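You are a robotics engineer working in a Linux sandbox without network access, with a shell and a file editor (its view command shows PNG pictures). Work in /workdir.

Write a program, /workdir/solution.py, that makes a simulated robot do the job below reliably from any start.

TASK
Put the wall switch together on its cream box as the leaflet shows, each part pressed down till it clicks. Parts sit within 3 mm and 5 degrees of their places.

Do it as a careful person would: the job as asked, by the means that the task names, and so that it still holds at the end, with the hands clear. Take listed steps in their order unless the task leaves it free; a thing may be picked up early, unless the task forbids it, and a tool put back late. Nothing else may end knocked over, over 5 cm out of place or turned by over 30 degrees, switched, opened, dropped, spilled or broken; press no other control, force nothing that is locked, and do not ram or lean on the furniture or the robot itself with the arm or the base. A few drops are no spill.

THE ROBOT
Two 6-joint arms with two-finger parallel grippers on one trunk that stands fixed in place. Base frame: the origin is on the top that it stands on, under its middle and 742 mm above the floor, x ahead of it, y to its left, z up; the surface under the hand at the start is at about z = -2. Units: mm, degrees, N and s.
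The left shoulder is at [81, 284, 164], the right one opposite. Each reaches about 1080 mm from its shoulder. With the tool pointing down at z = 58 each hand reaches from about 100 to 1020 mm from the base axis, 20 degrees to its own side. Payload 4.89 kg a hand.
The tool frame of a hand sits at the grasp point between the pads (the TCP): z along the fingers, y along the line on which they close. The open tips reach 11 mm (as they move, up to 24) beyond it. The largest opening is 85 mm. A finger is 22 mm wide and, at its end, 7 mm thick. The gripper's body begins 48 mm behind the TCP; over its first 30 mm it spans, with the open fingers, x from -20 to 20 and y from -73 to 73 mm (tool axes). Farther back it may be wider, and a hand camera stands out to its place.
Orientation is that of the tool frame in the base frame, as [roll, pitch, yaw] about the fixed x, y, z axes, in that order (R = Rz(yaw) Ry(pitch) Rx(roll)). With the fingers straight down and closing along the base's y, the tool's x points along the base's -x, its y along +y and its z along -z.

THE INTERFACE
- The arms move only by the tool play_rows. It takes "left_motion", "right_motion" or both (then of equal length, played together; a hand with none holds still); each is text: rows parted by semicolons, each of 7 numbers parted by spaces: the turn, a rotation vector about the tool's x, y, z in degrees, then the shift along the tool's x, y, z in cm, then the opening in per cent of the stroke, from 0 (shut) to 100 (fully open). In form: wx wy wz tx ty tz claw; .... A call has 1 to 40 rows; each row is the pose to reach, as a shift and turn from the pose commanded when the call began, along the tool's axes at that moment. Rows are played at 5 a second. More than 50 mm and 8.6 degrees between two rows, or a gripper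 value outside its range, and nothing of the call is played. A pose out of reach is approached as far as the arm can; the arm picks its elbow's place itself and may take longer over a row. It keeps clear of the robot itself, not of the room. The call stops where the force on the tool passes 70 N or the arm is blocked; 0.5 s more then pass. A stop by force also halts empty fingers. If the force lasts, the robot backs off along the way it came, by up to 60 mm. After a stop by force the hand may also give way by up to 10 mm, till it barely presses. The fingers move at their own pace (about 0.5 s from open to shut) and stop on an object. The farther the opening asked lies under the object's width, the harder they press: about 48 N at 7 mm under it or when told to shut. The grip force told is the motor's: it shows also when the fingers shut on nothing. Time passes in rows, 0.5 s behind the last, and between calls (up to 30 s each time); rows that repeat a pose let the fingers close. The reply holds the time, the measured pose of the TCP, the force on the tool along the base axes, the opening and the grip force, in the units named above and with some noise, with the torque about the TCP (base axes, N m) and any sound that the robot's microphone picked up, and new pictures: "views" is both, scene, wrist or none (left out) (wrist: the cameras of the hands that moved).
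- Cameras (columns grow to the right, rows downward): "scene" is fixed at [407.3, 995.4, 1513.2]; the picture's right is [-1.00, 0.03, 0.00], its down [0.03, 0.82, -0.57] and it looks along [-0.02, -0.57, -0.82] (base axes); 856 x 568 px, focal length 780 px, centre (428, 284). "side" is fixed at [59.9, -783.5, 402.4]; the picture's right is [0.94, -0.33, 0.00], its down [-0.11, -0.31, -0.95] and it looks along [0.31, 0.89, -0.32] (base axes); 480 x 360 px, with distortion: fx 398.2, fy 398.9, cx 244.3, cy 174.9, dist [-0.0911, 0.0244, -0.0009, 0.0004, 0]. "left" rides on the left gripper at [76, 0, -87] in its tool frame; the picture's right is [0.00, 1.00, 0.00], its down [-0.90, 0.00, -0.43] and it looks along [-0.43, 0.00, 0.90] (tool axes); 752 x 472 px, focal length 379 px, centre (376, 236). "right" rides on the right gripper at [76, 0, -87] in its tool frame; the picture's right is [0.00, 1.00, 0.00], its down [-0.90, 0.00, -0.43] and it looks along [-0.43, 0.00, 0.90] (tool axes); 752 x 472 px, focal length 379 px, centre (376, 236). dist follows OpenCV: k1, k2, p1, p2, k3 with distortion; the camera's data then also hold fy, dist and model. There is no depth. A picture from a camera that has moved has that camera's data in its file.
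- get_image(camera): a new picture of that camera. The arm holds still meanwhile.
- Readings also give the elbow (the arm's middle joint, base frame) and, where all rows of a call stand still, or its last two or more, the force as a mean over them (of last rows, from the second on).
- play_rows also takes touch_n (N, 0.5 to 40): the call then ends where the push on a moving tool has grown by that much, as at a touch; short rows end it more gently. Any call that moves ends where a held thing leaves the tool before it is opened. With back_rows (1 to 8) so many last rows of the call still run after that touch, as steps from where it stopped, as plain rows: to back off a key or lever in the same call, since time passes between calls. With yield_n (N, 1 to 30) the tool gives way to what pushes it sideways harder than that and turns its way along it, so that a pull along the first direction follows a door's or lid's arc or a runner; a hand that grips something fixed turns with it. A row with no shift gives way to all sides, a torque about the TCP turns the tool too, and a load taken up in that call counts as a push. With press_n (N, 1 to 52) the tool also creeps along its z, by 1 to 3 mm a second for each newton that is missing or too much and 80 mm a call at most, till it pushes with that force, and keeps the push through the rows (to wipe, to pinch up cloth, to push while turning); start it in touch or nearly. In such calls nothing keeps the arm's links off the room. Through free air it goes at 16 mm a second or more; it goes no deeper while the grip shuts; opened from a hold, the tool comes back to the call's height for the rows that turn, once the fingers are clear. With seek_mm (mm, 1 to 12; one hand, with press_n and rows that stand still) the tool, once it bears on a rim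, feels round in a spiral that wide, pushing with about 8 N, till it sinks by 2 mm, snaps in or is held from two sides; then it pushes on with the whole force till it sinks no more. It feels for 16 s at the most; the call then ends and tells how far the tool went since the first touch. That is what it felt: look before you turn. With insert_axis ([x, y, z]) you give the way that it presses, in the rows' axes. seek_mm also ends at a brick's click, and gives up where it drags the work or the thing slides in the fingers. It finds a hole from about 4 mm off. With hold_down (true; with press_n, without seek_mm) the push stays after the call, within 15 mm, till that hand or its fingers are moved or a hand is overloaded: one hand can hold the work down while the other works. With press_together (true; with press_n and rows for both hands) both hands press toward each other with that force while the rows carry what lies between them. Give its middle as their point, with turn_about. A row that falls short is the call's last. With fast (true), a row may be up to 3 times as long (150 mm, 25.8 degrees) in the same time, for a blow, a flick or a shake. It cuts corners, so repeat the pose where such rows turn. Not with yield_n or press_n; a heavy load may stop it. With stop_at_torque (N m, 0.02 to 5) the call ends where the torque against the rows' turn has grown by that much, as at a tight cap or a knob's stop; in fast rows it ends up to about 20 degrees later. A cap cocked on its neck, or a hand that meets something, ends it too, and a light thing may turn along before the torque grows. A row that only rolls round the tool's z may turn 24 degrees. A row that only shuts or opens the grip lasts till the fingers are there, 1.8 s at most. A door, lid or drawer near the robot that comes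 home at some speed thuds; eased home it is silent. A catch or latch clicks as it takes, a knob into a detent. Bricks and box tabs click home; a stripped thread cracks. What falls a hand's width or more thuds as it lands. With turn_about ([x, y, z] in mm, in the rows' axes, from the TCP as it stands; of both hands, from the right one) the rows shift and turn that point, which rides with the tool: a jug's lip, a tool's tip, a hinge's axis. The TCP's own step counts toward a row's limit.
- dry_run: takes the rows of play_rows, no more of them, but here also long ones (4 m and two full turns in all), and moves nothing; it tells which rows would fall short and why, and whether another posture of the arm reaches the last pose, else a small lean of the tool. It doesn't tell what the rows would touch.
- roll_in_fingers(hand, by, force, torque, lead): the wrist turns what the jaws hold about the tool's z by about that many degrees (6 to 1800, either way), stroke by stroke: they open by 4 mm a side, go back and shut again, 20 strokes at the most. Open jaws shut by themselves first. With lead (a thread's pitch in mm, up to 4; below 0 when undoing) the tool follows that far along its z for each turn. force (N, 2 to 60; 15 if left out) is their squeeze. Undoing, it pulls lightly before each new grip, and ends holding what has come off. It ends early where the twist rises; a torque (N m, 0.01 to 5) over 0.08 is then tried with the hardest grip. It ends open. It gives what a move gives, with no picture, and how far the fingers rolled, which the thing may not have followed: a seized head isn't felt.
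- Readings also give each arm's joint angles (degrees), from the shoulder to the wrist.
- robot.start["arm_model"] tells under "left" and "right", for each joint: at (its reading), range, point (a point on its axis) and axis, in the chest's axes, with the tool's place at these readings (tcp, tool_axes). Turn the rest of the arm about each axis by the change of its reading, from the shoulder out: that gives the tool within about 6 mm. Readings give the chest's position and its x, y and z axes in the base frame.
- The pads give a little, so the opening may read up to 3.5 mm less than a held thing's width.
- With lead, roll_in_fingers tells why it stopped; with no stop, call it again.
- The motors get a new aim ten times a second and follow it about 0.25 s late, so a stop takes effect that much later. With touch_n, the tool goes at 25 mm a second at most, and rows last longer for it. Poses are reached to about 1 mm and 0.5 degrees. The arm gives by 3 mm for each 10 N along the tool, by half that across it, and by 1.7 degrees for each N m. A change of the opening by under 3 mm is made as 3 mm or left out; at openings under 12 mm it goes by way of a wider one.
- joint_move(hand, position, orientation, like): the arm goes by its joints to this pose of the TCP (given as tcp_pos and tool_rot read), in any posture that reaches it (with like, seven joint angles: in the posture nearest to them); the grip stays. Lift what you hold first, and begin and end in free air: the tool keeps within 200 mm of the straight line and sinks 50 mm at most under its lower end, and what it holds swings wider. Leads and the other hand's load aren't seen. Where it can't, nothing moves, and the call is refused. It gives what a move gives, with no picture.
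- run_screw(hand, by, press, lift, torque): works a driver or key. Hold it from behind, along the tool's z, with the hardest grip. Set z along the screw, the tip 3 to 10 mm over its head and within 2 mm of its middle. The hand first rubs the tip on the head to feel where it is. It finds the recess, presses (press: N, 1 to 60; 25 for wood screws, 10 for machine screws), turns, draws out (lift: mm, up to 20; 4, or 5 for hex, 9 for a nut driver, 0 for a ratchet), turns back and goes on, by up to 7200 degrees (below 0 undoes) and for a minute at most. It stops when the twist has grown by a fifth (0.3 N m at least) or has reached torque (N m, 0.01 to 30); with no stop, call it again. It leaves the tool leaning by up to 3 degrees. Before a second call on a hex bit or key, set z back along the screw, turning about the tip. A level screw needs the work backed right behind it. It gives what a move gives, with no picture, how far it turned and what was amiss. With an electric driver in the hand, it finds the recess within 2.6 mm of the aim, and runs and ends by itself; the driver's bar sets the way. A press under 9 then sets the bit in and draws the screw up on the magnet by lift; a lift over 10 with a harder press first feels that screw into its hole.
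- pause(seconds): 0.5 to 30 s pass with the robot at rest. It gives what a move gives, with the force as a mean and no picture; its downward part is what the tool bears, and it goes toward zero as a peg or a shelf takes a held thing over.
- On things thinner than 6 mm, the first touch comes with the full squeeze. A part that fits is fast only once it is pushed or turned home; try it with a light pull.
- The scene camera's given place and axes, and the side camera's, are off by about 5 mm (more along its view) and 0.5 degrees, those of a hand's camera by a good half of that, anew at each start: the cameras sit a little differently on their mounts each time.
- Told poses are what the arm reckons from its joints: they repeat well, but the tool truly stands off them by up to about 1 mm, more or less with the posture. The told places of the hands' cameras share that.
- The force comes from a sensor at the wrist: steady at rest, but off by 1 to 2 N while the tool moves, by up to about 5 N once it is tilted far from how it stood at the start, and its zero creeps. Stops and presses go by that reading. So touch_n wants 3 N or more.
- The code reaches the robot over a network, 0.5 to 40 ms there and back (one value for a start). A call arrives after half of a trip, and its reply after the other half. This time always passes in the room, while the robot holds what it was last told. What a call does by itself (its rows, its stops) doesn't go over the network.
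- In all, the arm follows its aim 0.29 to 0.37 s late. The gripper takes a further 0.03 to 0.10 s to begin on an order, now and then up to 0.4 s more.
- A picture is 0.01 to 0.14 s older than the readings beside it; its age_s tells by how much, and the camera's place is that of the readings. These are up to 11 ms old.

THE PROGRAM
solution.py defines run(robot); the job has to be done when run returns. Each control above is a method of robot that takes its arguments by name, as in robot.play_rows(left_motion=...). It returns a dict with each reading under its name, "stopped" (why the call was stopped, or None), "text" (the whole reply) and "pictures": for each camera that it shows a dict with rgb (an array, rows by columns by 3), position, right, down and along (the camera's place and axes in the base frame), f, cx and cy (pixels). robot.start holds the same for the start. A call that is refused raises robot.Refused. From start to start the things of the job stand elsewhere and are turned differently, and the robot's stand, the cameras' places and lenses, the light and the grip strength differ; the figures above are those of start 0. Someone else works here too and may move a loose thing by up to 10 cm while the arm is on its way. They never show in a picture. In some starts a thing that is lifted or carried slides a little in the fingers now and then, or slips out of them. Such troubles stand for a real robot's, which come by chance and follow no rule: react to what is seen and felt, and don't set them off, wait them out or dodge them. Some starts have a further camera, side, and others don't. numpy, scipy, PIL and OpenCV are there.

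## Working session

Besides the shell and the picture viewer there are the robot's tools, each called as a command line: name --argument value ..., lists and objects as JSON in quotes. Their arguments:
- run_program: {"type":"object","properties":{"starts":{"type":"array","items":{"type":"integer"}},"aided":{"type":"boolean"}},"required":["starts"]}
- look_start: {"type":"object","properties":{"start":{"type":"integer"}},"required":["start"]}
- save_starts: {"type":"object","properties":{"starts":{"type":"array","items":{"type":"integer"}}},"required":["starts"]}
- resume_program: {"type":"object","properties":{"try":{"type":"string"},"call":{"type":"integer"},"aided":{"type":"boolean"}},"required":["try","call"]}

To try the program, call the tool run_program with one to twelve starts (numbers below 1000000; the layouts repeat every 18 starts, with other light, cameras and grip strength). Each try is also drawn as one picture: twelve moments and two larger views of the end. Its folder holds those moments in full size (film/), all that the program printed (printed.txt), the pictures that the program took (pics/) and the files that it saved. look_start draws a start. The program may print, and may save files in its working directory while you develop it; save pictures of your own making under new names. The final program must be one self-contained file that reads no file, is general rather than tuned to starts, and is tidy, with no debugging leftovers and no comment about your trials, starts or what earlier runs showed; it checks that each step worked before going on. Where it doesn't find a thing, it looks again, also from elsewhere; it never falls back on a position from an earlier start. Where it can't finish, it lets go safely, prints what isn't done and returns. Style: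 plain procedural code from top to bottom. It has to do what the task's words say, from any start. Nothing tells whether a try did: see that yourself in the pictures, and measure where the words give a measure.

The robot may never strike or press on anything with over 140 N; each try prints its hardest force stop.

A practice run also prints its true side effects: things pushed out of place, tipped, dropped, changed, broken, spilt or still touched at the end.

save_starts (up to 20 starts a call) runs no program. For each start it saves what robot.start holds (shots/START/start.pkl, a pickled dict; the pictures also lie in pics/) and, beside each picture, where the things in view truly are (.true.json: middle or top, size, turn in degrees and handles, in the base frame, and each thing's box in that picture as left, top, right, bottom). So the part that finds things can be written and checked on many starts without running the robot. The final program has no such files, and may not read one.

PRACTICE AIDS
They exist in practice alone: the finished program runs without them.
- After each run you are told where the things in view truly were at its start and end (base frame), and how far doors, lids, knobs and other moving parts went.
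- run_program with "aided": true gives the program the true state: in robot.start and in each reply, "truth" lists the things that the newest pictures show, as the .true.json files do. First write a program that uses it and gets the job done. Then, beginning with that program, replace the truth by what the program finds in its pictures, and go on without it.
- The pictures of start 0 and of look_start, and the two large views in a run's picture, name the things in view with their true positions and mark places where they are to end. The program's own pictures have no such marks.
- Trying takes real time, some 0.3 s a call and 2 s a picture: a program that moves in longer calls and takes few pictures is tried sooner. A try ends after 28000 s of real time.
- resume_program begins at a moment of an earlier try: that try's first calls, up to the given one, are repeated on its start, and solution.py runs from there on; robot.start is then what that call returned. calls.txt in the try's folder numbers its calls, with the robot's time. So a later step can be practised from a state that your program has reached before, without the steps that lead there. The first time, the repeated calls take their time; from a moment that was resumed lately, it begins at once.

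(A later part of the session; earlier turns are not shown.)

```bash
cd /workdir && wc dev/src/*.py && cat dev/build.sh
```

```text
   84   381  2725 dev/src/10_geometry.py
  135  1215  7975 dev/src/20_shapes.py
   83   585  3930 dev/src/40_arm.py
  279  1887 15243 dev/src/50_vision.py
  160  1119  8507 dev/src/60_finding.py
  235  1753 12802 dev/src/70_planning.py
  278  1551 12305 dev/src/80_moving.py
  224  1237 10286 dev/src/90_task.py
 1478  9728 73773 total
#!/bin/bash
cd /workdir && cat dev/src/*.py "$@" > solution.py && python3 -c "import ast;ast.parse(open('solution.py').read())" && wc -l solution.py
```

```bash
cd /workdir && cat dev/src/10_geometry.py dev/src/20_shapes.py dev/src/40_arm.py
```

```text
"""Puts the wall switch together: frame, two mechanisms, outlet, two rockers, cover.

The hand cameras survey the bench, and the things are found by matching their edges and colours. Each part is
then measured from close by, turned upright if need be, lined up over its seat and pressed down till it clicks.
Lengths are in mm, angles in degrees, poses are 4 x 4 matrices in the base frame.
"""
import contextlib
import functools
import itertools

import cv2
import numpy as np
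from scipy.spatial.transform import Rotation

# ---------------------------------------------------------------- geometry

UP = np.array([0.0, 0.0, 1.0])
SIDES = (1, -1)
inv = np.linalg.inv
norm = np.linalg.norm


def pose(turn=(0, 0, 0), at=(0, 0, 0)):
    """A pose from a rotation (vector or matrix) and a position."""
    turn = np.asarray(turn, float)
    result = np.eye(4)
    result[:3, :3] = turn if turn.ndim == 2 else cv2.Rodrigues(np.radians(turn))[0]
    result[:3, 3] = at
    return result


def yawed(angle, at=(0, 0, 0)):
    return pose((0, 0, angle), at)


def shifted(place, by):
    return pose(at=by) @ place


def apply(place, points):
    return np.asarray(points, float) @ place[:3, :3].T + place[:3, 3]


def turn_of(place):
    return Rotation.from_matrix(place[:3, :3]).as_rotvec(degrees=True)


def angle_between(a, b):
    return np.degrees(np.arccos(np.clip(np.dot(a, b), -1, 1)))


def apart(a, b):
    """Distance and angle between two poses."""
    cosine = (np.sum(a[:3, :3] * b[:3, :3]) - 1) / 2
    return norm(a[:3, 3] - b[:3, 3]), np.degrees(np.arccos(np.clip(cosine, -1, 1)))


def remoteness(a, b):
    """How far apart two poses of a hand are, a degree counting as 2 mm."""
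    return np.dot(apart(a, b), (1, 2))


def line(start, end, step=40.0, turn_step=8.0):
    """Poses along the straight way from start (left out) to end."""
    distance, angle = apart(start, end)
    count = max(1, int(np.ceil(max(distance / step, angle / turn_step))))
    turn, shift = turn_of(inv(start) @ end), end[:3, 3] - start[:3, 3]
    return [shifted(start @ pose(turn * k / count), shift * k / count) for k in range(1, count + 1)]


def grid(*axes):
    return np.array(list(itertools.product(*axes)), float)


def block(size_x, size_y, low, high, x=0.0, y=0.0):
    """An upright cuboid as its two extreme corners."""
    return [(x - size_x / 2, y - size_y / 2, low), (x + size_x / 2, y + size_y / 2, high)]


def block_skin(corners, spacing):
    """Points spread over a cuboid's surface."""
    low, high = np.array(corners, float)
    points = grid(*[np.linspace(a, b, int(np.ceil((b - a) / spacing)) + 1) for a, b in zip(low, high)])
    return points[(np.isclose(points, low) | np.isclose(points, high)).any(1)]


# ---------------------------------------------------------------- shapes of the things

def outline(size_x, size_y, z, cut=1.0, x=0.0, y=0.0):
    """The four sides of a level rectangle, each shortened by cut at both ends."""
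    a, b = size_x / 2, size_y / 2
    return ([[(x - a + cut, y + s * b, z), (x + a - cut, y + s * b, z)] for s in SIDES]
            + [[(x + s * a, y - b + cut, z), (x + s * a, y + b - cut, z)] for s in SIDES])


def cage(size_x, size_y, low, high):
    """The twelve edges of a cuboid."""
    posts = [[(x, y, low + 1), (x, y, high - 1)] for x, y in grid(SIDES, SIDES) * (size_x / 2, size_y / 2)]
    return outline(size_x, size_y, low) + outline(size_x, size_y, high) + posts


def ring(outer_x, outer_y, inner_x, inner_y, low, high):
    """Four cuboids round a rectangular hole."""
    return ([block((outer_x - inner_x) / 2, outer_y, low, high, x=s * (outer_x + inner_x) / 4) for s in SIDES]
            + [block(outer_x, (outer_y - inner_y) / 2, low, high, y=s * (outer_y + inner_y) / 4) for s in SIDES])


def terminals(z):
    """The edges of the three square terminals on either side of a module."""
    squares = [outline(4.3, 4.3, 10 * s, 0.4, z, y) for s in SIDES for y in (-11, 0, 11)]
    return [[point[::-1] for point in side] for square in squares for side in square]


def ray_hits(points, toward, blocks, grow, start=0.0, end=1.0):
    """Whether each stretch from points + start * toward to points + end * toward meets one of the cuboids."""
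    blocks = np.asarray(blocks, float)
    margin = np.maximum(grow, -0.4 * (blocks[:, 1] - blocks[:, 0]))
    toward = np.where(np.abs(toward) < 1e-9, 1e-9, toward).reshape(-1, 1, 3)
    first = (blocks[:, 0] - margin - points[:, None]) / toward
    second = (blocks[:, 1] + margin - points[:, None]) / toward
    enter, leave = np.minimum(first, second).max(2), np.maximum(first, second).min(2)
    return ((enter < leave) & (leave > start) & (enter < end)).any(1)


def thinned(items, count):
    return items[np.random.default_rng(0).permutation(len(items))[:count]]


def sphere(count):
    """Evenly spread directions."""
    height = 1 - (2 * np.arange(count) + 1) / count
    angle, radius = 2.39996 * np.arange(count), np.sqrt(1 - height ** 2)
    return np.column_stack([radius * np.cos(angle), radius * np.sin(angle), height])


DIRECTIONS = sphere(400)
RAILS = ([(4, 44, 5, x, -18) for x in (106, 124, 161, 179)] + [(10, 85, 7, x, -5) for x in (240, 310)])
SOCKET = [(0, 17.9), (8.5, 13), (8.5, -13), (0, -17.9), (-8.5, -13), (-8.5, 13), (0, 17.9)]

# For each kind of thing: its colour, the cuboids it is made of, and the edges that a camera sees on it.
DRAWINGS = {
    "board": ("teal",
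              [block(690, 110, -8, 0)] + ring(142.2, 98.6, 118, 74, 0, 10)
              + [block(width, length, 0, top, x, y) for width, length, top, x, y in RAILS],
              outline(690, 108, 0, 10) + outline(142.2, 98.6, 10)
              + [side for width, length, top, x, y in RAILS for side in outline(width, length, top, 1, x, y)]),
    "leaflet": ("white", [block(420, 297, -5, 0, y=148.5)], outline(420, 297, 0, 3, y=148.5)),
    "box": (None, ring(116, 72, 78.5, 54.5, -36, 0) + [block(116, 72, -36, -33)],
            outline(116, 72, 0, 7) + outline(78.5, 54.5, 0)),
    "frame": ("black",
              ring(104, 58, 70.6, 45.7, 6.2, 8) + ring(76.4, 52.4, 70.6, 45.7, -7.5, 7)
              + [block(1.4, 47, -7.5, 7.5, x=12 * s) for s in SIDES],
              outline(103.9, 57.8, 7.7, 5) + outline(70.6, 45.7, 8) + outline(76.4, 52.4, -7, 2)
              + outline(70.6, 41, -7, 2)
              + [[(x, -20, z), (x, 20, z)] for x in (-12.7, -11.3, 11.3, 12.7) for z in (-7.2, 7.5)]),
    "mechanism": ("grey", [block(19, 38, -16, -3), block(22, 45, -4, 10)] + ring(22, 45, 12, 24, 8, 15.8),
                  cage(19.1, 37.7, -15.9, -3.9) + cage(21.7, 44.5, -3.8, 15.6) + outline(21.8, 44.6, 9.6)
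                  + outline(12.7, 24.6, 15.6) + outline(7, 10, 9.8) + terminals(-10.7)),
    "outlet": ("white", [block(19, 38, -19.5, -7), block(22, 45, -7.8, 19.3)],
               cage(19.3, 37.8, -19.7, -7.8) + cage(21.8, 44.8, -7.7, 18.8) + terminals(-14.4)
               + [[(*a, 19.5), (*b, 19.5)] for a, b in zip(SOCKET, SOCKET[1:])]),
    "rocker": ("white", [block(12, 23, -6.5, 0), block(22, 45, -0.5, 6.2)],
               cage(22, 44.8, -0.7, 5.2) + outline(20.1, 43.1, 6.5)
               + [side for s in SIDES for side in outline(8, 1.4, 6.5, 0.4, y=16 * s)]),
    "cover": ("white", ring(118, 74.2, 71.3, 45.8, -1.5, 5.8) + ring(118.4, 74.6, 114, 70, -6, 0),
              outline(118, 74.2, 5.5, 7) + outline(118.5, 74.6, -5.2, 7) + outline(71.3, 45.8, 5.5, 2)
              + outline(71.3, 45.8, -1.5, 2)),
}


def make_shape(colour, blocks, lines):
    """Sample points on, in and just round a thing, and from which directions each of them counts."""
    blocks, lines = np.array(blocks, float), np.array(lines, float)
    middle = (lines.max((0, 1)) + lines.min((0, 1))) / 2
    radius = norm(lines - middle, axis=2).max()
    edges = []
    for a, b in lines:
        count = max(2, int(norm(b - a) / (1 + radius / 100)))
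        edges += [(a + (b - a) * (k + 0.5) / count, (b - a) / norm(b - a)) for k in range(count)]
    edges, gap = np.array(edges), 2.2 + radius / 80
    inset = np.minimum(gap, 0.45 * (blocks[:, 1] - blocks[:, 0]))
    inside = np.vstack([block_skin((low + by, high - by), gap * 1.2) for (low, high), by in zip(blocks, inset)])
    rim = np.vstack([block_skin((low - gap, high + gap), gap * 1.2) for low, high in blocks])
    few, inside, rim = thinned(edges, 260), thinned(inside, 90), thinned(rim, 700)
    clear = np.array([~ray_hits(rim, toward, blocks, gap / 2, -1e4, 1e4) for toward in DIRECTIONS])
    useful = np.argsort(-clear.sum(0))[:110]
    shown = np.array([~ray_hits(few[:, 0], toward, blocks, -0.6, 0, 1e4) for toward in DIRECTIONS])
    return {"colour": colour, "blocks": blocks, "lines": lines, "middle": middle, "radius": radius,
            "edges": edges, "along": few[:, 1].astype(np.float32),
            "corners": np.vstack([block_skin(corners, 1e4) for corners in blocks]),
            "skin": np.vstack([block_skin(corners, 4 + radius / 15) for corners in blocks]),
            "samples": np.vstack([few[:, 0], inside, rim[useful]]).astype(np.float32),
            "splits": np.cumsum([0, len(few), len(inside)]),
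            "counts": np.hstack([shown, np.ones((len(DIRECTIONS), len(inside))), clear[:, useful]]).astype(np.float32)}


def fingertip(width):
    """How far the fingertips reach beyond the TCP at an opening."""
    return np.sqrt(57.15 ** 2 - (width / 2 - 5.3) ** 2) - 32.8


def hand_blocks(width):
    """The gripper with its camera as cuboids in the tool frame, the fingers first."""
    tip = fingertip(width)
    finger = [(22, 0, 6.5, tip - 38, tip - 2.5), (17, 0, 6.5, tip - 4, tip), (15, 6.5, 10.5, tip - 40, tip - 6.5),
              (15, 10.5, 13.5, tip - 40, tip - 12), (15, 0, 15, tip - 56, tip - 38), (15, 15, 21, tip - 58, tip - 42),
              (27, 19, 34, tip - 62, tip - 44), (36, 0, 14, -88, tip - 50), (27, 19, 66 - 0.4 * width, -95, tip - 60)]
    fingers = [block(across, outer - inner, low, high, y=s * (width + inner + outer) / 2)
               for across, inner, outer, low, high in finger for s in SIDES]
    return fingers + [block(39, 86, -96, -50), block(76, 76, -150, -94), block(27, 42, -124, -80, x=-44),
                      block(36, 16, -128, -98, x=48), block(44, 36, -122, -78, x=83)]


SHAPES = {kind: make_shape(*drawing) for kind, drawing in DRAWINGS.items()}

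# The robot's fixed parts: the plates under the arms, and the foot, plate and post of the mast between them.
STAND = [(np.eye(4), [block(202, 194, -12, 1, 60, 420 * s) for s in SIDES]
          + [block(110, 62, -12, 50), block(62, 110, -12, 50), block(90, 90, -12, 86), block(146, 56, 82, 108)]),
         (pose((0, -15, 0), (0, 0, 100)), [block(40, 40, 0, 900)])]
# ---------------------------------------------------------------- the arms

HANDS = {"left": 1, "right": -1}
OTHER = {"left": "right", "right": "left"}
SHOULDER = np.array([60.0, 420.0, 164.0])
UPPER_ARM, FOREARM, WRIST_ASIDE, WRIST_LINK, TOOL_LENGTH = 425.0, 392.0, 134.0, 100.0, 242.1
JOINT_LOW = np.array([-120, -85, 12, -50, 22, -170])
JOINT_HIGH = np.array([130, 100, 156, 235, 158, 170])
PARKED = np.array([55.0, -38, 88, 50, 90, 55])
DOWN = pose((0, 180, 0))
OPEN = 85.2


def arm_axes(hand, heading):
    """The arm's pivot, the level direction it points in, and the direction of its offset."""
    side = HANDS[hand]
    cos, sin = np.cos(heading), np.sin(heading)
    return SHOULDER * (1, side, 1), np.array([cos, -side * sin, 0]), np.array([-sin, -side * cos, 0])


def arm_forward(hand, joints):
    """The tool's pose at these joint angles, and the links as (start, end, radius)."""
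    q = np.radians(joints)
    pivot, ahead, aside = arm_axes(hand, q[0])
    elbow = pivot + UPPER_ARM * (np.sin(q[1]) * ahead + np.cos(q[1]) * UP)
    wrist = elbow + FOREARM * (np.sin(q[1] + q[2]) * ahead + np.cos(q[1] + q[2]) * UP)
    dip = q[1] + q[2] - q[3]
    link = np.cos(dip) * ahead - np.sin(dip) * UP
    tool_z = np.cos(q[4]) * aside - np.sin(q[4]) * (np.sin(dip) * ahead + np.cos(dip) * UP)
    tool_x = -np.cos(q[5]) * link + HANDS[hand] * np.sin(q[5]) * np.cross(tool_z, link)
    bend = wrist + WRIST_ASIDE * aside
    flange = bend + WRIST_LINK * link
    tool = pose(np.column_stack([tool_x, np.cross(tool_z, tool_x), tool_z]), flange + TOOL_LENGTH * tool_z)
    links = [(pivot - 120 * UP, pivot + 10 * UP, 68), (pivot, pivot + 160 * aside, 68),
             (pivot + 138 * aside, elbow + 138 * aside, 58), (elbow + 172 * aside, elbow, 64),
             (elbow, wrist, 46), (wrist - 10 * aside, bend, 48), (bend - 15 * link, flange, 48),
             (flange - 20 * tool_z, flange + 130 * tool_z, 44)]
    return tool, links


def arm_inverse(hand, tool):
    """The joint angles for a tool pose, elbow up, or None if it is out of easy reach."""
    side = HANDS[hand]
    tool_x, tool_z = tool[:3, 0], tool[:3, 2]
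    flange = tool[:3, 3] - TOOL_LENGTH * tool_z - SHOULDER * (1, side, 1)
    radius = np.hypot(flange[0], flange[1])
    if radius < WRIST_ASIDE + 20:
        return None
    heading = np.arctan2(-side * flange[1], flange[0]) - np.arcsin(WRIST_ASIDE / radius)
    _, ahead, aside = arm_axes(hand, heading)
    dip = np.arctan2(-tool_z @ ahead, -tool_z[2])
    link = np.cos(dip) * ahead - np.sin(dip) * UP
    wrist = flange - WRIST_LINK * link
    out, height = wrist @ ahead, wrist[2]
    cosine = (out ** 2 + height ** 2 - UPPER_ARM ** 2 - FOREARM ** 2) / (2 * UPPER_ARM * FOREARM)
    if abs(cosine) > 1:
        return None
    elbow = np.arccos(cosine)
    lift = np.arctan2(out, height) - np.arctan2(FOREARM * np.sin(elbow), UPPER_ARM + FOREARM * cosine)
    roll = np.arctan2(-side * tool[:3, 1] @ link, -tool_x @ link)
    joints = np.degrees([heading, lift, elbow, lift + elbow - dip, np.arccos(tool_z @ aside), roll])
    return joints if ((joints > JOINT_LOW) & (joints < JOINT_HIGH)).all() else None


def swing(hand, start, end):
    """Tool poses along the way on which all joints turn evenly from start to end."""
    count = int(np.abs((end - start) * (1, 1, 1, 0.5, 0.5, 0.25)).max()) + 2
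    fine = [arm_forward(hand, start + (end - start) * k / count)[0] for k in range(count + 1)]
    poses = [fine[0]]
    for before, after in zip(fine[1:], fine[2:]):
        distance, angle = apart(poses[-1], after)
        if distance > 44 or angle > 8:
            poses.append(before)
    return poses[1:] + [fine[-1]]


def tool_pose(reading, hand):
    turn = Rotation.from_euler("xyz", reading[hand + "_tool_rot"], degrees=True)
    return pose(turn.as_matrix(), reading[hand + "_tcp_pos"])


def joints_of(reading, hand):
    return np.delete(reading[hand + "_joint angles"], 2)
```

```bash
cd /workdir && cat dev/src/50_vision.py dev/src/60_finding.py
```

```text
# ---------------------------------------------------------------- seeing

# How well a brightness, relative to the bench round it, suits each colour of plastic.
TONES = {"white": ((-0.7, -0.2, 0.2), (0, 0.5, 1)),
         "grey": ((-1.0, -0.45, 0.12, 0.42), (0.2, 1, 1, 0)),
         "black": ((-0.35, 0.25), (1, 0))}
BATCH = 400  # so many poses are rated at a time, to spare memory


def ramp(values, zero, one):
    return np.clip((values - zero) / (one - zero), 0, 1)


def smooth(image, sigma):
    return cv2.GaussianBlur(image, (0, 0), sigma)


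def pixels(view, points):
    """Where points, given in the camera's frame, lie in its picture."""
    return points[..., :2] / np.maximum(points[..., 2:], 1) * view["f"] + view["centre"]


def sample(image, spots):
    """The image's values at a two-dimensional array of spots; zero outside it."""
    return cv2.remap(image, spots.astype(np.float32), None, cv2.INTER_LINEAR)


def share_seen(view, points):
    """What share of these points, given in the base frame, a view has in plain sight."""
    return sample(view["free"], pixels(view, apply(inv(view["place"]), [points]))).mean()


def chroma(rgb):
    light = np.log(smooth(rgb.astype(np.float32), 1.0) + 6)
    return light[..., ::2] - light[..., 1:2]


def strokes(image):
    """Thin edges, each pixel holding its strength times the cosine and sine of twice its direction."""
    along_x, along_y = (cv2.Sobel(image, -1, dx, 1 - dx, scale=1 / 8) for dx in (1, 0))
    xx, yy, xy = (np.einsum("ijk,ijk->ij", a, b) for a, b in ((along_x,) * 2, (along_y,) * 2, (along_x, along_y)))
    strength, twice = np.sqrt(np.hypot(xx - yy, 2 * xy)), np.arctan2(2 * xy, xx - yy)
    spots = np.dstack(np.meshgrid(*(np.arange(size, dtype=np.float32) for size in strength.shape[::-1])))
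    across = np.dstack([np.cos(twice / 2), np.sin(twice / 2)])
    crest = (strength >= sample(strength, spots + across)) & (strength > sample(strength, spots - across))
    return -np.dstack([np.cos(twice), np.sin(twice)]) * (crest * ramp(strength, 0.02, 0.08))[..., None]


def plain_view(picture, mount):
    """A picture prepared for matching edges."""
    axes = Rotation.from_matrix(np.column_stack([picture[axis] for axis in ("right", "down", "along")]))
    image = smooth(picture["rgb"].astype(np.float32), 0.6)
    return {"place": pose(axes.as_matrix(), picture["position"]) @ mount, "f": np.float32(picture["f"]),
            "centre": np.float32([picture["cx"] - 0.5, picture["cy"] - 0.5]), "image": image,
            "strokes": strokes(np.log(image + 25)), "free": np.ones(image.shape[:2], np.uint8)}


def learn_colours(pictures):
    """The hues that one camera gives to colourless things, the board and the bench, and the board's darkness."""
    hues = np.vstack([chroma(picture["rgb"])[::6, ::6].reshape(-1, 2) for picture in pictures])
    light = np.log(np.concatenate([picture["rgb"][::6, ::6, 1].ravel() for picture in pictures]) + 15.0)
    centres = np.array([(-0.03, 0.0), (-0.36, 0.0), np.percentile(hues, (70, 30), axis=0).diagonal()])
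    for _ in range(6):
        nearest = norm(hues[:, None] - centres, axis=2).argmin(1)
        centres = np.array([np.median(hues[nearest == k], axis=0) if (nearest == k).any() else centres[k]
                            for k in range(3)])
    darker = np.median(light[nearest == 2]) - np.median(light[nearest == 1]) if (nearest == 1).any() else 0.4
    return centres, darker


def add_colours(view, picture, centres, darker):
    """Adds maps of what is teal, what is colourless, and how bright each spot is for the light it lies in."""
    shares = (chroma(picture["rgb"]) - np.float32(centres[0])) @ np.float32(inv(centres[1:] - centres[0]))
    teal, wood = ramp(shares[..., 0], 0.35, 0.6), ramp(shares[..., 1], 0.2, 0.4)
    light = np.log(view["image"][..., 1] + 15)
    bench = teal + ramp(shares[..., 1], 0.6, 0.8)
    sums = np.dstack([bench * (light + np.float32(darker) * (teal - 0.5)), bench])
    sums = smooth(cv2.resize(sums, None, fx=1 / 8, fy=1 / 8, interpolation=cv2.INTER_AREA), 5)
    sums += 0.01 * sums.mean((0, 1)) + 1e-9
    view.update(teal=teal, colourless=(1 - teal) * (1 - wood),
                tone=light - cv2.resize(sums[..., 0] / sums[..., 1], light.shape[::-1]))


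def colour_map(view, colour):
    if colour in TONES:
        return view["colourless"] * np.interp(view["tone"], *TONES[colour]).astype(np.float32)
    return view[colour] if colour else np.zeros(view["free"].shape, np.float32)


def hulls(place, blocks):
    """Cuboids as clouds of points in the base frame."""
    return [apply(place, block_skin(corners, 40)) for corners in blocks]


def without(views, clouds, margin=1):
    """The views with all that these convex clouds of points cover taken out of account."""
    result = []
    for view in views:
        free, to_camera = view["free"].copy(), inv(view["place"])
        for cloud in clouds:
            points = apply(to_camera, cloud)
            points = points[points[:, 2] > 15]
            if len(points) > 2:
                hull = cv2.convexHull(np.rint(pixels(view, points)).astype(np.int32))
                cv2.fillConvexPoly(free, hull, 0)
                cv2.polylines(free, [hull], True, 0, 2 * margin + 1)
        result.append({**view, "free": free})
    return result


def layered(views, colour, blur):
    """The views, each with an image that holds its edges and one colour, blurred, and what is in sight."""
    result = []
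    for view in views:
        edges = smooth(view["strokes"], blur) * np.float32(2.5 * blur)
        edges /= np.maximum(1, np.hypot(edges[..., :1], edges[..., 1:]))
        free = view["free"].astype(np.float32)
        layers = np.dstack([edges, smooth(colour_map(view, colour), blur / 2), free]) * free[..., None]
        result.append({**view, "layers": layers})
    return result


def unexplained(views, shape, place):
    """The views without the edges of a known thing, as far as they show them: what lies on that thing stays in."""
    result = []
    for view in views:
        seen, step = inv(view["place"]) @ place, shape["edges"][:, 1] * (0.5 + shape["radius"] / 200)
        pieces = pixels(view, apply(seen, np.stack([shape["edges"][:, 0] + s * step for s in SIDES], axis=1)))
        twice = 2 * np.arctan2(*(pieces[:, 1] - pieces[:, 0]).T[::-1])
        values = sample(layered([view], None, 1.5)[0]["layers"], pieces.mean(1)[None])[0]
        found = values[:, 0] * np.cos(twice) + values[:, 1] * np.sin(twice)
        pieces = np.rint(pieces[np.minimum(found, np.convolve(found, [0.2] * 5, "same")) > 0.35]).astype(np.int32)
        band = int(5 * view["f"] / max(inv(seen)[2, 3], 130))
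        result.append({**view, "free": cv2.polylines(view["free"].copy(), list(pieces), False, 0, 2),
                       "colourless": cv2.polylines(view["colourless"].copy(), list(pieces), False, 0, band)})
    return result


def in_sight(shape, view, seen):
    """Which of these poses, given in the camera's frame, put the thing at least partly into the picture."""
    middle = seen[:, :3, :3] @ shape["middle"] + seen[:, :3, 3]
    return (np.abs(middle[:, :2]) < middle[:, 2:] * view["centre"] / view["f"] + shape["radius"]).all(1)


def rate(shape, views, places, whole=False):
    """How well the layered views show a thing at each pose, from 0 to 1; with whole, most of it must be in sight."""
    if len(places) > BATCH:
        return np.concatenate([rate(shape, views, places[k:k + BATCH], whole) for k in range(0, len(places), BATCH)])
    hits, weights = np.zeros((2, len(places), 3))
    share = np.zeros(len(places))
    edges = shape["splits"][1]
    for view in views:
        seen = (inv(view["place"]) @ places).astype(np.float32)
        rows = np.flatnonzero(in_sight(shape, view, seen))
        if not len(rows):
            continue
        turns, shifts = seen[rows, :3, :3].transpose(0, 2, 1), seen[rows, :3, 3]
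        eyes = -np.einsum("nij,nj->ni", turns, shifts) - shape["middle"]
        points, along = shape["samples"] @ turns + shifts[:, None], shape["along"] @ turns
        values = sample(view["layers"], pixels(view, points))
        weight = shape["counts"][np.argmax(eyes @ DIRECTIONS.T, axis=1)] * values[..., 3]
        depthward = along[..., 2] / np.maximum(points[:, :edges, 2], 1)
        x, y = (along[..., k] - points[:, :edges, k] * depthward for k in (0, 1))
        length = np.hypot(x, y) + 1e-6
        found = values[..., 2]
        found[:, :edges] = (values[:, :edges, 0] * (x * x - y * y) + values[:, :edges, 1] * 2 * x * y) / length ** 2
        weight[:, :edges] *= length
        hits[rows] += np.add.reduceat(found * weight, shape["splits"], axis=1)
        weights[rows] += np.add.reduceat(weight, shape["splits"], axis=1)
        share[rows] = np.maximum(share[rows], values[..., 3].mean(1))
    on_edge, inside, rim = (hits / (weights + 0.15 * np.add.reduceat(shape["counts"].mean(0), shape["splits"]))).T
    scores = 0.6 * on_edge + 0.4 * (inside - rim) if shape["colour"] else on_edge
    return scores * ramp(share, 0.1, 0.7) if whole else scores


def nudged(places, steps):
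    """Poses turned about their own origins by the first three numbers of a step and shifted by the rest."""
    result = np.array(np.broadcast_to(places, (len(steps), 4, 4)))
    result[:, :3, :3] = Rotation.from_rotvec(steps[:, :3], degrees=True).as_matrix() @ result[:, :3, :3]
    result[:, :3, 3] += steps[:, 3:]
    return result


def nearest_edges(view, spots, across, reach):
    """How far along across the nearest clear edge lies from each spot, and how clear it is."""
    offsets = np.arange(-reach - 1, reach + 1.01, 0.5)
    track = spots[:, None] + offsets[:, None] * across[:, None]
    profile = sum(sample(view["image"], track + k * across[:, None, ::-1] * (1, -1)) for k in (-1.5, 0, 1.5)) / 3
    slope = norm(profile[:, 2:] - profile[:, :-2], axis=2) / (profile.mean((1, 2))[:, None] + 25)
    before, peak, after, offsets = slope[:, :-2], slope[:, 1:-1], slope[:, 2:], offsets[2:-2]
    merit = (peak > before) * (peak >= after) * np.minimum(peak, 0.25) ** 0.7 * np.exp(-1.4 * (offsets / reach) ** 2)
    best = np.arange(len(spots)), merit.argmax(1)
    between = (before[best] - after[best]) / np.minimum(before[best] - 2 * peak[best] + after[best], -1e-6)
    return offsets[best[1]] + np.clip(between, -1, 1) / 4, (merit[best] > 0) * ramp(peak[best], 0.025, 0.1)


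def fit(shape, views, place, spread, reaches=(5, 4, 3, 2, 2)):
    """Draws a pose onto the edges in the views; spread tells how freely it may turn and shift."""
    total, start = np.zeros(6), place
    firmness = np.maximum(spread, 1e-3) ** -2.0
    for reach in reaches:
        rows = []
        for view in views:
            seen = inv(view["place"]) @ place
            points = apply(seen, shape["edges"][:, 0])
            shown = np.flatnonzero(sample(view["free"], pixels(view, points)[None])[0] * (points[:, 2] > 15))
            own = shape["edges"][shown, 0]
            shown = shown[~ray_hits(own, inv(seen)[:3, 3] - own, shape["blocks"], -0.6)]
            if len(shown) < 5:
                continue
            points = points[shown]
            spots = pixels(view, points)
            along = pixels(view, points + shape["edges"][shown, 1] @ seen[:3, :3].T) - spots
            across = along[:, ::-1] * (1, -1) / (norm(along, axis=1, keepdims=True) + 1e-9)
            depthward = -np.sum(across * points[:, :2], axis=1) / points[:, 2]
            pull = np.column_stack([across, depthward]) * view["f"] / points[:, 2:] @ view["place"][:3, :3].T
            twist = np.radians(np.cross(shape["edges"][shown, 0] @ place[:3, :3].T, pull))
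            rows.append(np.column_stack([twist, pull, *nearest_edges(view, spots, across, reach)]))
        if not rows:
            break
        rows, step = np.vstack(rows), np.zeros(6)
        effect, offset, clear = rows[:, :6], rows[:, 6], rows[:, 7]
        for share in (0.6, 0.6, 0.25, 0.25, 0.25):
            weight = clear / (1 + ((offset - effect @ step) / (share * reach)) ** 2) ** 2 / 2
            step = np.linalg.solve(effect.T * weight @ effect + np.diag(firmness),
                                   effect.T @ (weight * offset) - firmness * total)
        total += step
        place = nudged(start, total[None])[0]
    return place


def distinct(shape, places, scores, count):
    """The best poses, leaving out those that fill nearly the same room as a better one."""
    chosen, outlines = [], np.zeros((0, len(shape["corners"]), 3))
    for place in places[np.argsort(-scores)[:20 * count]]:
        twins = [apply(place @ yawed(angle), shape["corners"]) for angle in (0, 180)]
        if all((np.abs(outlines - twin).max((1, 2)) > 3).all() for twin in twins):
            chosen.append(place)
            outlines = np.vstack([outlines, twins[:1]])
        if len(chosen) == count:
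            break
    return np.array(chosen)


def search(shape, views, starts, spread, blur=3.0, count=40, whole=False):
    """The pose near any of the starts at which the views show a thing best, and how well they do."""
    random, spread, places = np.random.default_rng(0), np.array(spread, float), np.array(starts)
    views = [view for view in views if in_sight(shape, view, inv(view["place"]) @ places).any()]
    coarse, fine = layered(views, shape["colour"], blur), layered(views, shape["colour"], 1.0)
    places = distinct(shape, places, rate(shape, coarse, places, whole), count)
    for scale in (1, 1, 0.6, 0.35):
        steps = random.normal(size=(len(places), 30, 6)) * spread * scale
        steps[:, 0] = 0
        trials = nudged(np.repeat(places, 30, axis=0), steps.reshape(-1, 6))
        scores = rate(shape, coarse, trials, whole).reshape(-1, 30)
        places, scores = trials[30 * np.arange(len(places)) + scores.argmax(1)], scores.max(1)
    places = np.array([fit(shape, views, place, spread) for place in distinct(shape, places, scores, count // 5 + 1)])
    best = places[rate(shape, fine, places, whole).argmax()]
    others = [fit(shape, views, place, spread) for place in nudged(best, random.normal(size=(4, 6)) * spread / 2)]
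    places = np.array([fit(shape, views, best, spread, (2, 2))] + others)
    scores = rate(shape, fine, places, whole)
    return places[scores.argmax()], scores.max()


def find_mount(pictures, tool):
    """How a camera truly sits against its told place, from where it sees the pads of its open fingers."""
    views = [plain_view(picture, np.eye(4)) for picture in pictures]
    face, tip = OPEN / 2, 10.4
    pad = np.array([[(-11, 0, -30), (-11, 0, -4)], [(-7, 0, 0), (7, 0, 0)], [(11, 1, -3.3), (11, 6, -3.3)],
                    [(11, 6.43, -36), (11, 6.43, -4)], [(11, 1.31, -36), (11, 1.31, -4)],
                    [(11, 2, -37.6), (11, 6.5, -37.6)]]) + (0, face, tip)
    lines = apply(inv(views[-1]["place"]) @ tool, np.vstack([pad, pad * (1, -1, 1)]))
    shifts = grid(*[np.arange(-12.5, 12.6, 1.25)] * 3)
    place, score = search(make_shape(None, [block(1, 1, -9, -8)], lines),
                          [{**view, "place": np.eye(4)} for view in views],
                          [pose(at=shift) for shift in shifts], (0.25, 0.25, 0.25, 0.7, 0.7, 0.7))
    return inv(place), score


# ---------------------------------------------------------------- finding the things

# The ways each part may come to rest, as turns from upright; the likelier ones are named more often.
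MODULE_RESTS = [(0, 0, 0)] * 2 + [(0, 90, 0)] * 4 + [(90, 0, 0), (0, 180, 0)]
RESTS = {"cover": [(0, 0, 0)], "frame": [(0, 0, 0)], "outlet": MODULE_RESTS, "mechanism": MODULE_RESTS,
         "rocker": [(0, 0, 0)] * 3 + [(0, 35, 0), (25, 0, 0), (0, 90, 0), (0, 180, 0)]}
# The match from which on a part counts as seen.
SURE = {"cover": 0.5, "frame": 0.5, "outlet": 0.5, "mechanism": 0.47, "rocker": 0.55}


def link_cloud(start, end, radius):
    """Points round a link of an arm."""
    return (np.linspace(start, end, 8)[:, None] + (radius + 4) * DIRECTIONS[::8]).reshape(-1, 3)


def make_view(job, hand, reading):
    """A hand camera's picture, calibrated, with its colours sorted and the robot itself blanked out."""
    picture = reading["pictures"][hand]
    view = plain_view(picture, job["mount"][hand])
    add_colours(view, picture, *job["colours"][hand])
    clouds = hulls(tool_pose(reading, hand), hand_blocks(reading[hand + "_gripper_width"])[:-4])
    clouds += [cloud for place, blocks in STAND for cloud in hulls(place, blocks)]
    clouds += [link_cloud(*link) for arm in HANDS for link in arm_forward(arm, joints_of(reading, arm))[1]]
    return without([view], clouds)[0]


def clouds_of(things):
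    return [cloud for kind, place in things for cloud in hulls(place, SHAPES[kind]["blocks"])]


def built(job):
    """The box and the parts that sit in it."""
    return [("box", job["box"])] + [(kind, job["box"] @ seat) for kind, seat in job["done"]]


def assembly(job):
    """The shape of the box with the parts that are in it so far."""
    pieces = [("box", pose())] + job["done"]
    blocks, lines = (np.vstack([DRAWINGS[kind][k] + seat[:3, 3] for kind, seat in pieces]) for k in (1, 2))
    return make_shape(None, blocks, lines[~ray_hits(lines.mean(1), UP, blocks, -0.6, 0, 1e4)])


def singled_out(job, views, part=None):
    """The views without the leaflet, its stand, the edges of the assembly and all known loose parts but one."""
    stand = apply(job["leaflet"] @ pose((-60, 0, 0)), block_skin(block(424, 200, -6, 0, y=100), 40))
    clouds = clouds_of((other["kind"], other["place"]) for other in job["loose"] if other is not part)
    clouds += [np.vstack(clouds_of([("leaflet", job["leaflet"])]) + [stand])]
    return unexplained(unexplained(without(views, clouds), assembly(job), job["box"]), SHAPES["board"], job["board"])


def off_box(job, views):
    """The views without the box, its nest and what is built into it."""
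    return without(views, clouds_of(built(job)) + hulls(job["board"], SHAPES["board"]["blocks"][1:5]))


def beside_box(job, points):
    """How far outside the outline of the box these points lie."""
    return (np.abs(apply(inv(job["box"]), points)[..., :2]) - (58, 36)).max(-1)


def scattered(place, spread, count):
    """Poses spread evenly, by so much either way, round one."""
    return nudged(place, np.random.default_rng(0).uniform(-1, 1, (count, 6)) * spread)


def find_board(views):
    starts = scattered(yawed(-90, (220, -20, 3)), (0, 0, 28, 100, 190, 8), 12000)
    rough = search(SHAPES["board"], views, starts, (0, 0, 1, 4, 8, 3), 8)[0]
    return search(SHAPES["board"], views, scattered(rough, (0, 0, 1, 4, 20, 6), 2000), (0, 0, 0.3, 2, 2, 2))


def find_leaflet(job, views):
    foot = yawed(-90, (370, -20, job["bench"] + 5.5)) @ pose((60, 0, 0))
    rough = search(SHAPES["leaflet"], views, scattered(foot, (0, 0, 35, 110, 220, 0), 9000), (0, 0, 1, 4, 8, 0), 8)[0]
    return search(SHAPES["leaflet"], views, scattered(rough, (0, 0, 1, 5, 20, 0), 1000), (0, 0, 0.3, 2, 2, 0))


def darkness(views, place, marks, beside):
    """How much darker marks on a part's face are than points beside them; None if no view shows them."""
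    found = []
    for view in views:
        seen = inv(view["place"]) @ place
        eye = inv(seen)[:3, 3] - marks[0]
        where = pixels(view, apply(seen, [marks, beside]))
        if eye[2] > 0.45 * norm(eye) and sample(view["free"], where).all():
            dark, light = sample(view["image"], where)[..., 0].mean(1)
            found.append(np.log((light + 10) / (dark + 10)))
    return max(found, key=abs) if found else None


def right_way_round(kind, views, place):
    """Settles by a part's marks what its outline leaves open: the outlet's side, the rocker's face."""
    if kind == "outlet":
        middle_hole = grid((1.9, 2.5), (-0.6, 0.6), [19.5])
        if (darkness(views, place, middle_hole, middle_hole * (-1, 1, 1)) or 0) < 0:
            return place @ yawed(180)
    if kind == "rocker":
        faces = [place, place @ pose((180, 0, 0), (0, 0, 5))]
        upper, lower = sorted(faces, key=lambda face: -face[2, 2])
        dashes = darkness(views, upper, grid((-2, 0, 2), (-16, 16), [6.5]), grid((-2, 0, 2), (-13, 13), [6.5]))
        return place if dashes is None else upper if dashes > 0.035 else lower
    return place


def small_steps(kind):
    """A spread of turns and shifts that move a part's corners by a couple of mm."""
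    return np.array([150 / SHAPES[kind]["radius"]] * 3 + [2] * 3)


def likely_spots(shape, views, xs, ys, z, count):
    """Spots drawn from a level grid, mostly where the views show a thing's colour."""
    spots, sums = grid(xs, ys, [z]), np.zeros((len(xs), len(ys), 2), np.float32)
    for view in views:
        where = pixels(view, apply(inv(view["place"]), spots)).reshape(len(xs), len(ys), 2)
        sums += sample(np.dstack([colour_map(view, shape["colour"]) * view["free"], view["free"]]), where)
    odds = smooth(sums[..., 0] / (sums[..., 1] + 0.3), shape["radius"] / 9).ravel().astype(float) ** 3 + 1e-12
    return spots[np.random.default_rng(0).choice(len(spots), count, p=odds / odds.sum())]


def hunt(kind, views, spots, tilt, hints):
    """The pose, resting on one of the spots or near a hinted pose, at which the views best show a part; how well."""
    shape, random, count = SHAPES[kind], np.random.default_rng(1), len(spots)
    rests = np.array([pose(turn) for turn in RESTS[kind]])[random.integers(len(RESTS[kind]), size=count)]
    starts = nudged(rests, random.normal(size=(count, 6)) * (tilt, tilt, 0, 0, 0, 0) * small_steps(kind))
    starts = nudged(starts, random.uniform(-180, 180, (count, 6)) * (0, 0, 1, 0, 0, 0))
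    starts[:, :3, 3] = spots - np.outer((starts[:, 2, :3] @ shape["corners"].T).min(1), UP)
    place, score = search(shape, views, np.concatenate([starts] + hints), small_steps(kind), 4 if hints else 3,
                          count // 150, True)
    return right_way_round(kind, views, place), score


def on_box(job, kind, views, hints):
    """The best match for a part that lies on the box, has sunk into it or leans against it."""
    shape, (x, y, z), random = SHAPES[kind], job["box"][:3, 3], np.random.default_rng(2)
    spots = likely_spots(shape, views, np.arange(x - 90, x + 90, 3), np.arange(y - 110, y + 110, 3), z, 24000)
    over = beside_box(job, spots) < random.uniform(-15, 15, len(spots))
    spots[:, 2] += np.where(over, random.uniform(-15, 18, len(spots)), random.uniform(-44, -20, len(spots)))
    bays = [scattered(job["box"] @ pose(at=(bay, 0, dict(STEPS)[kind][2] + 7)), (15, 15, 10, 4, 4, 8), 2000)
            for bay in (-24, 0, 24)]
    place, score = hunt(kind, views, spots, 3.5, hints + bays)
    own = inv(job["box"]) @ place
    inside = apply(own, shape["samples"][slice(*shape["splits"][1:])])
    if ray_hits(inside, UP, assembly(job)["blocks"], 0, 0, 0.1).mean() > 0.35:
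        return place, 0.0
    half_hidden = (np.abs(own[:3, 3]) < (36, 8, 9)).all()
    return place, score + 0.14 * half_hidden


def locate(job, kind, views, last_seen=None):
    """The best match for a part on the bench or, failing that, at the box."""
    shape, bare = SHAPES[kind], off_box(job, views)
    hints = [] if last_seen is None else [[last_seen], scattered(last_seen, 1.5 * small_steps(kind), 500)]
    spots = likely_spots(shape, bare, np.arange(-50, 560, 3), np.arange(-600, 600, 3), job["bench"] + 20, 6000)
    spots[:, 2] = job["bench"] + np.random.default_rng(2).uniform(0, 9, len(spots))
    place, score = hunt(kind, bare, spots, 1.3, hints)
    if score > SURE[kind] and beside_box(job, place[:3, 3]) > shape["radius"] + 10:
        return place, score
    return max((place, score), on_box(job, kind, views, hints), key=lambda match: match[1])
```

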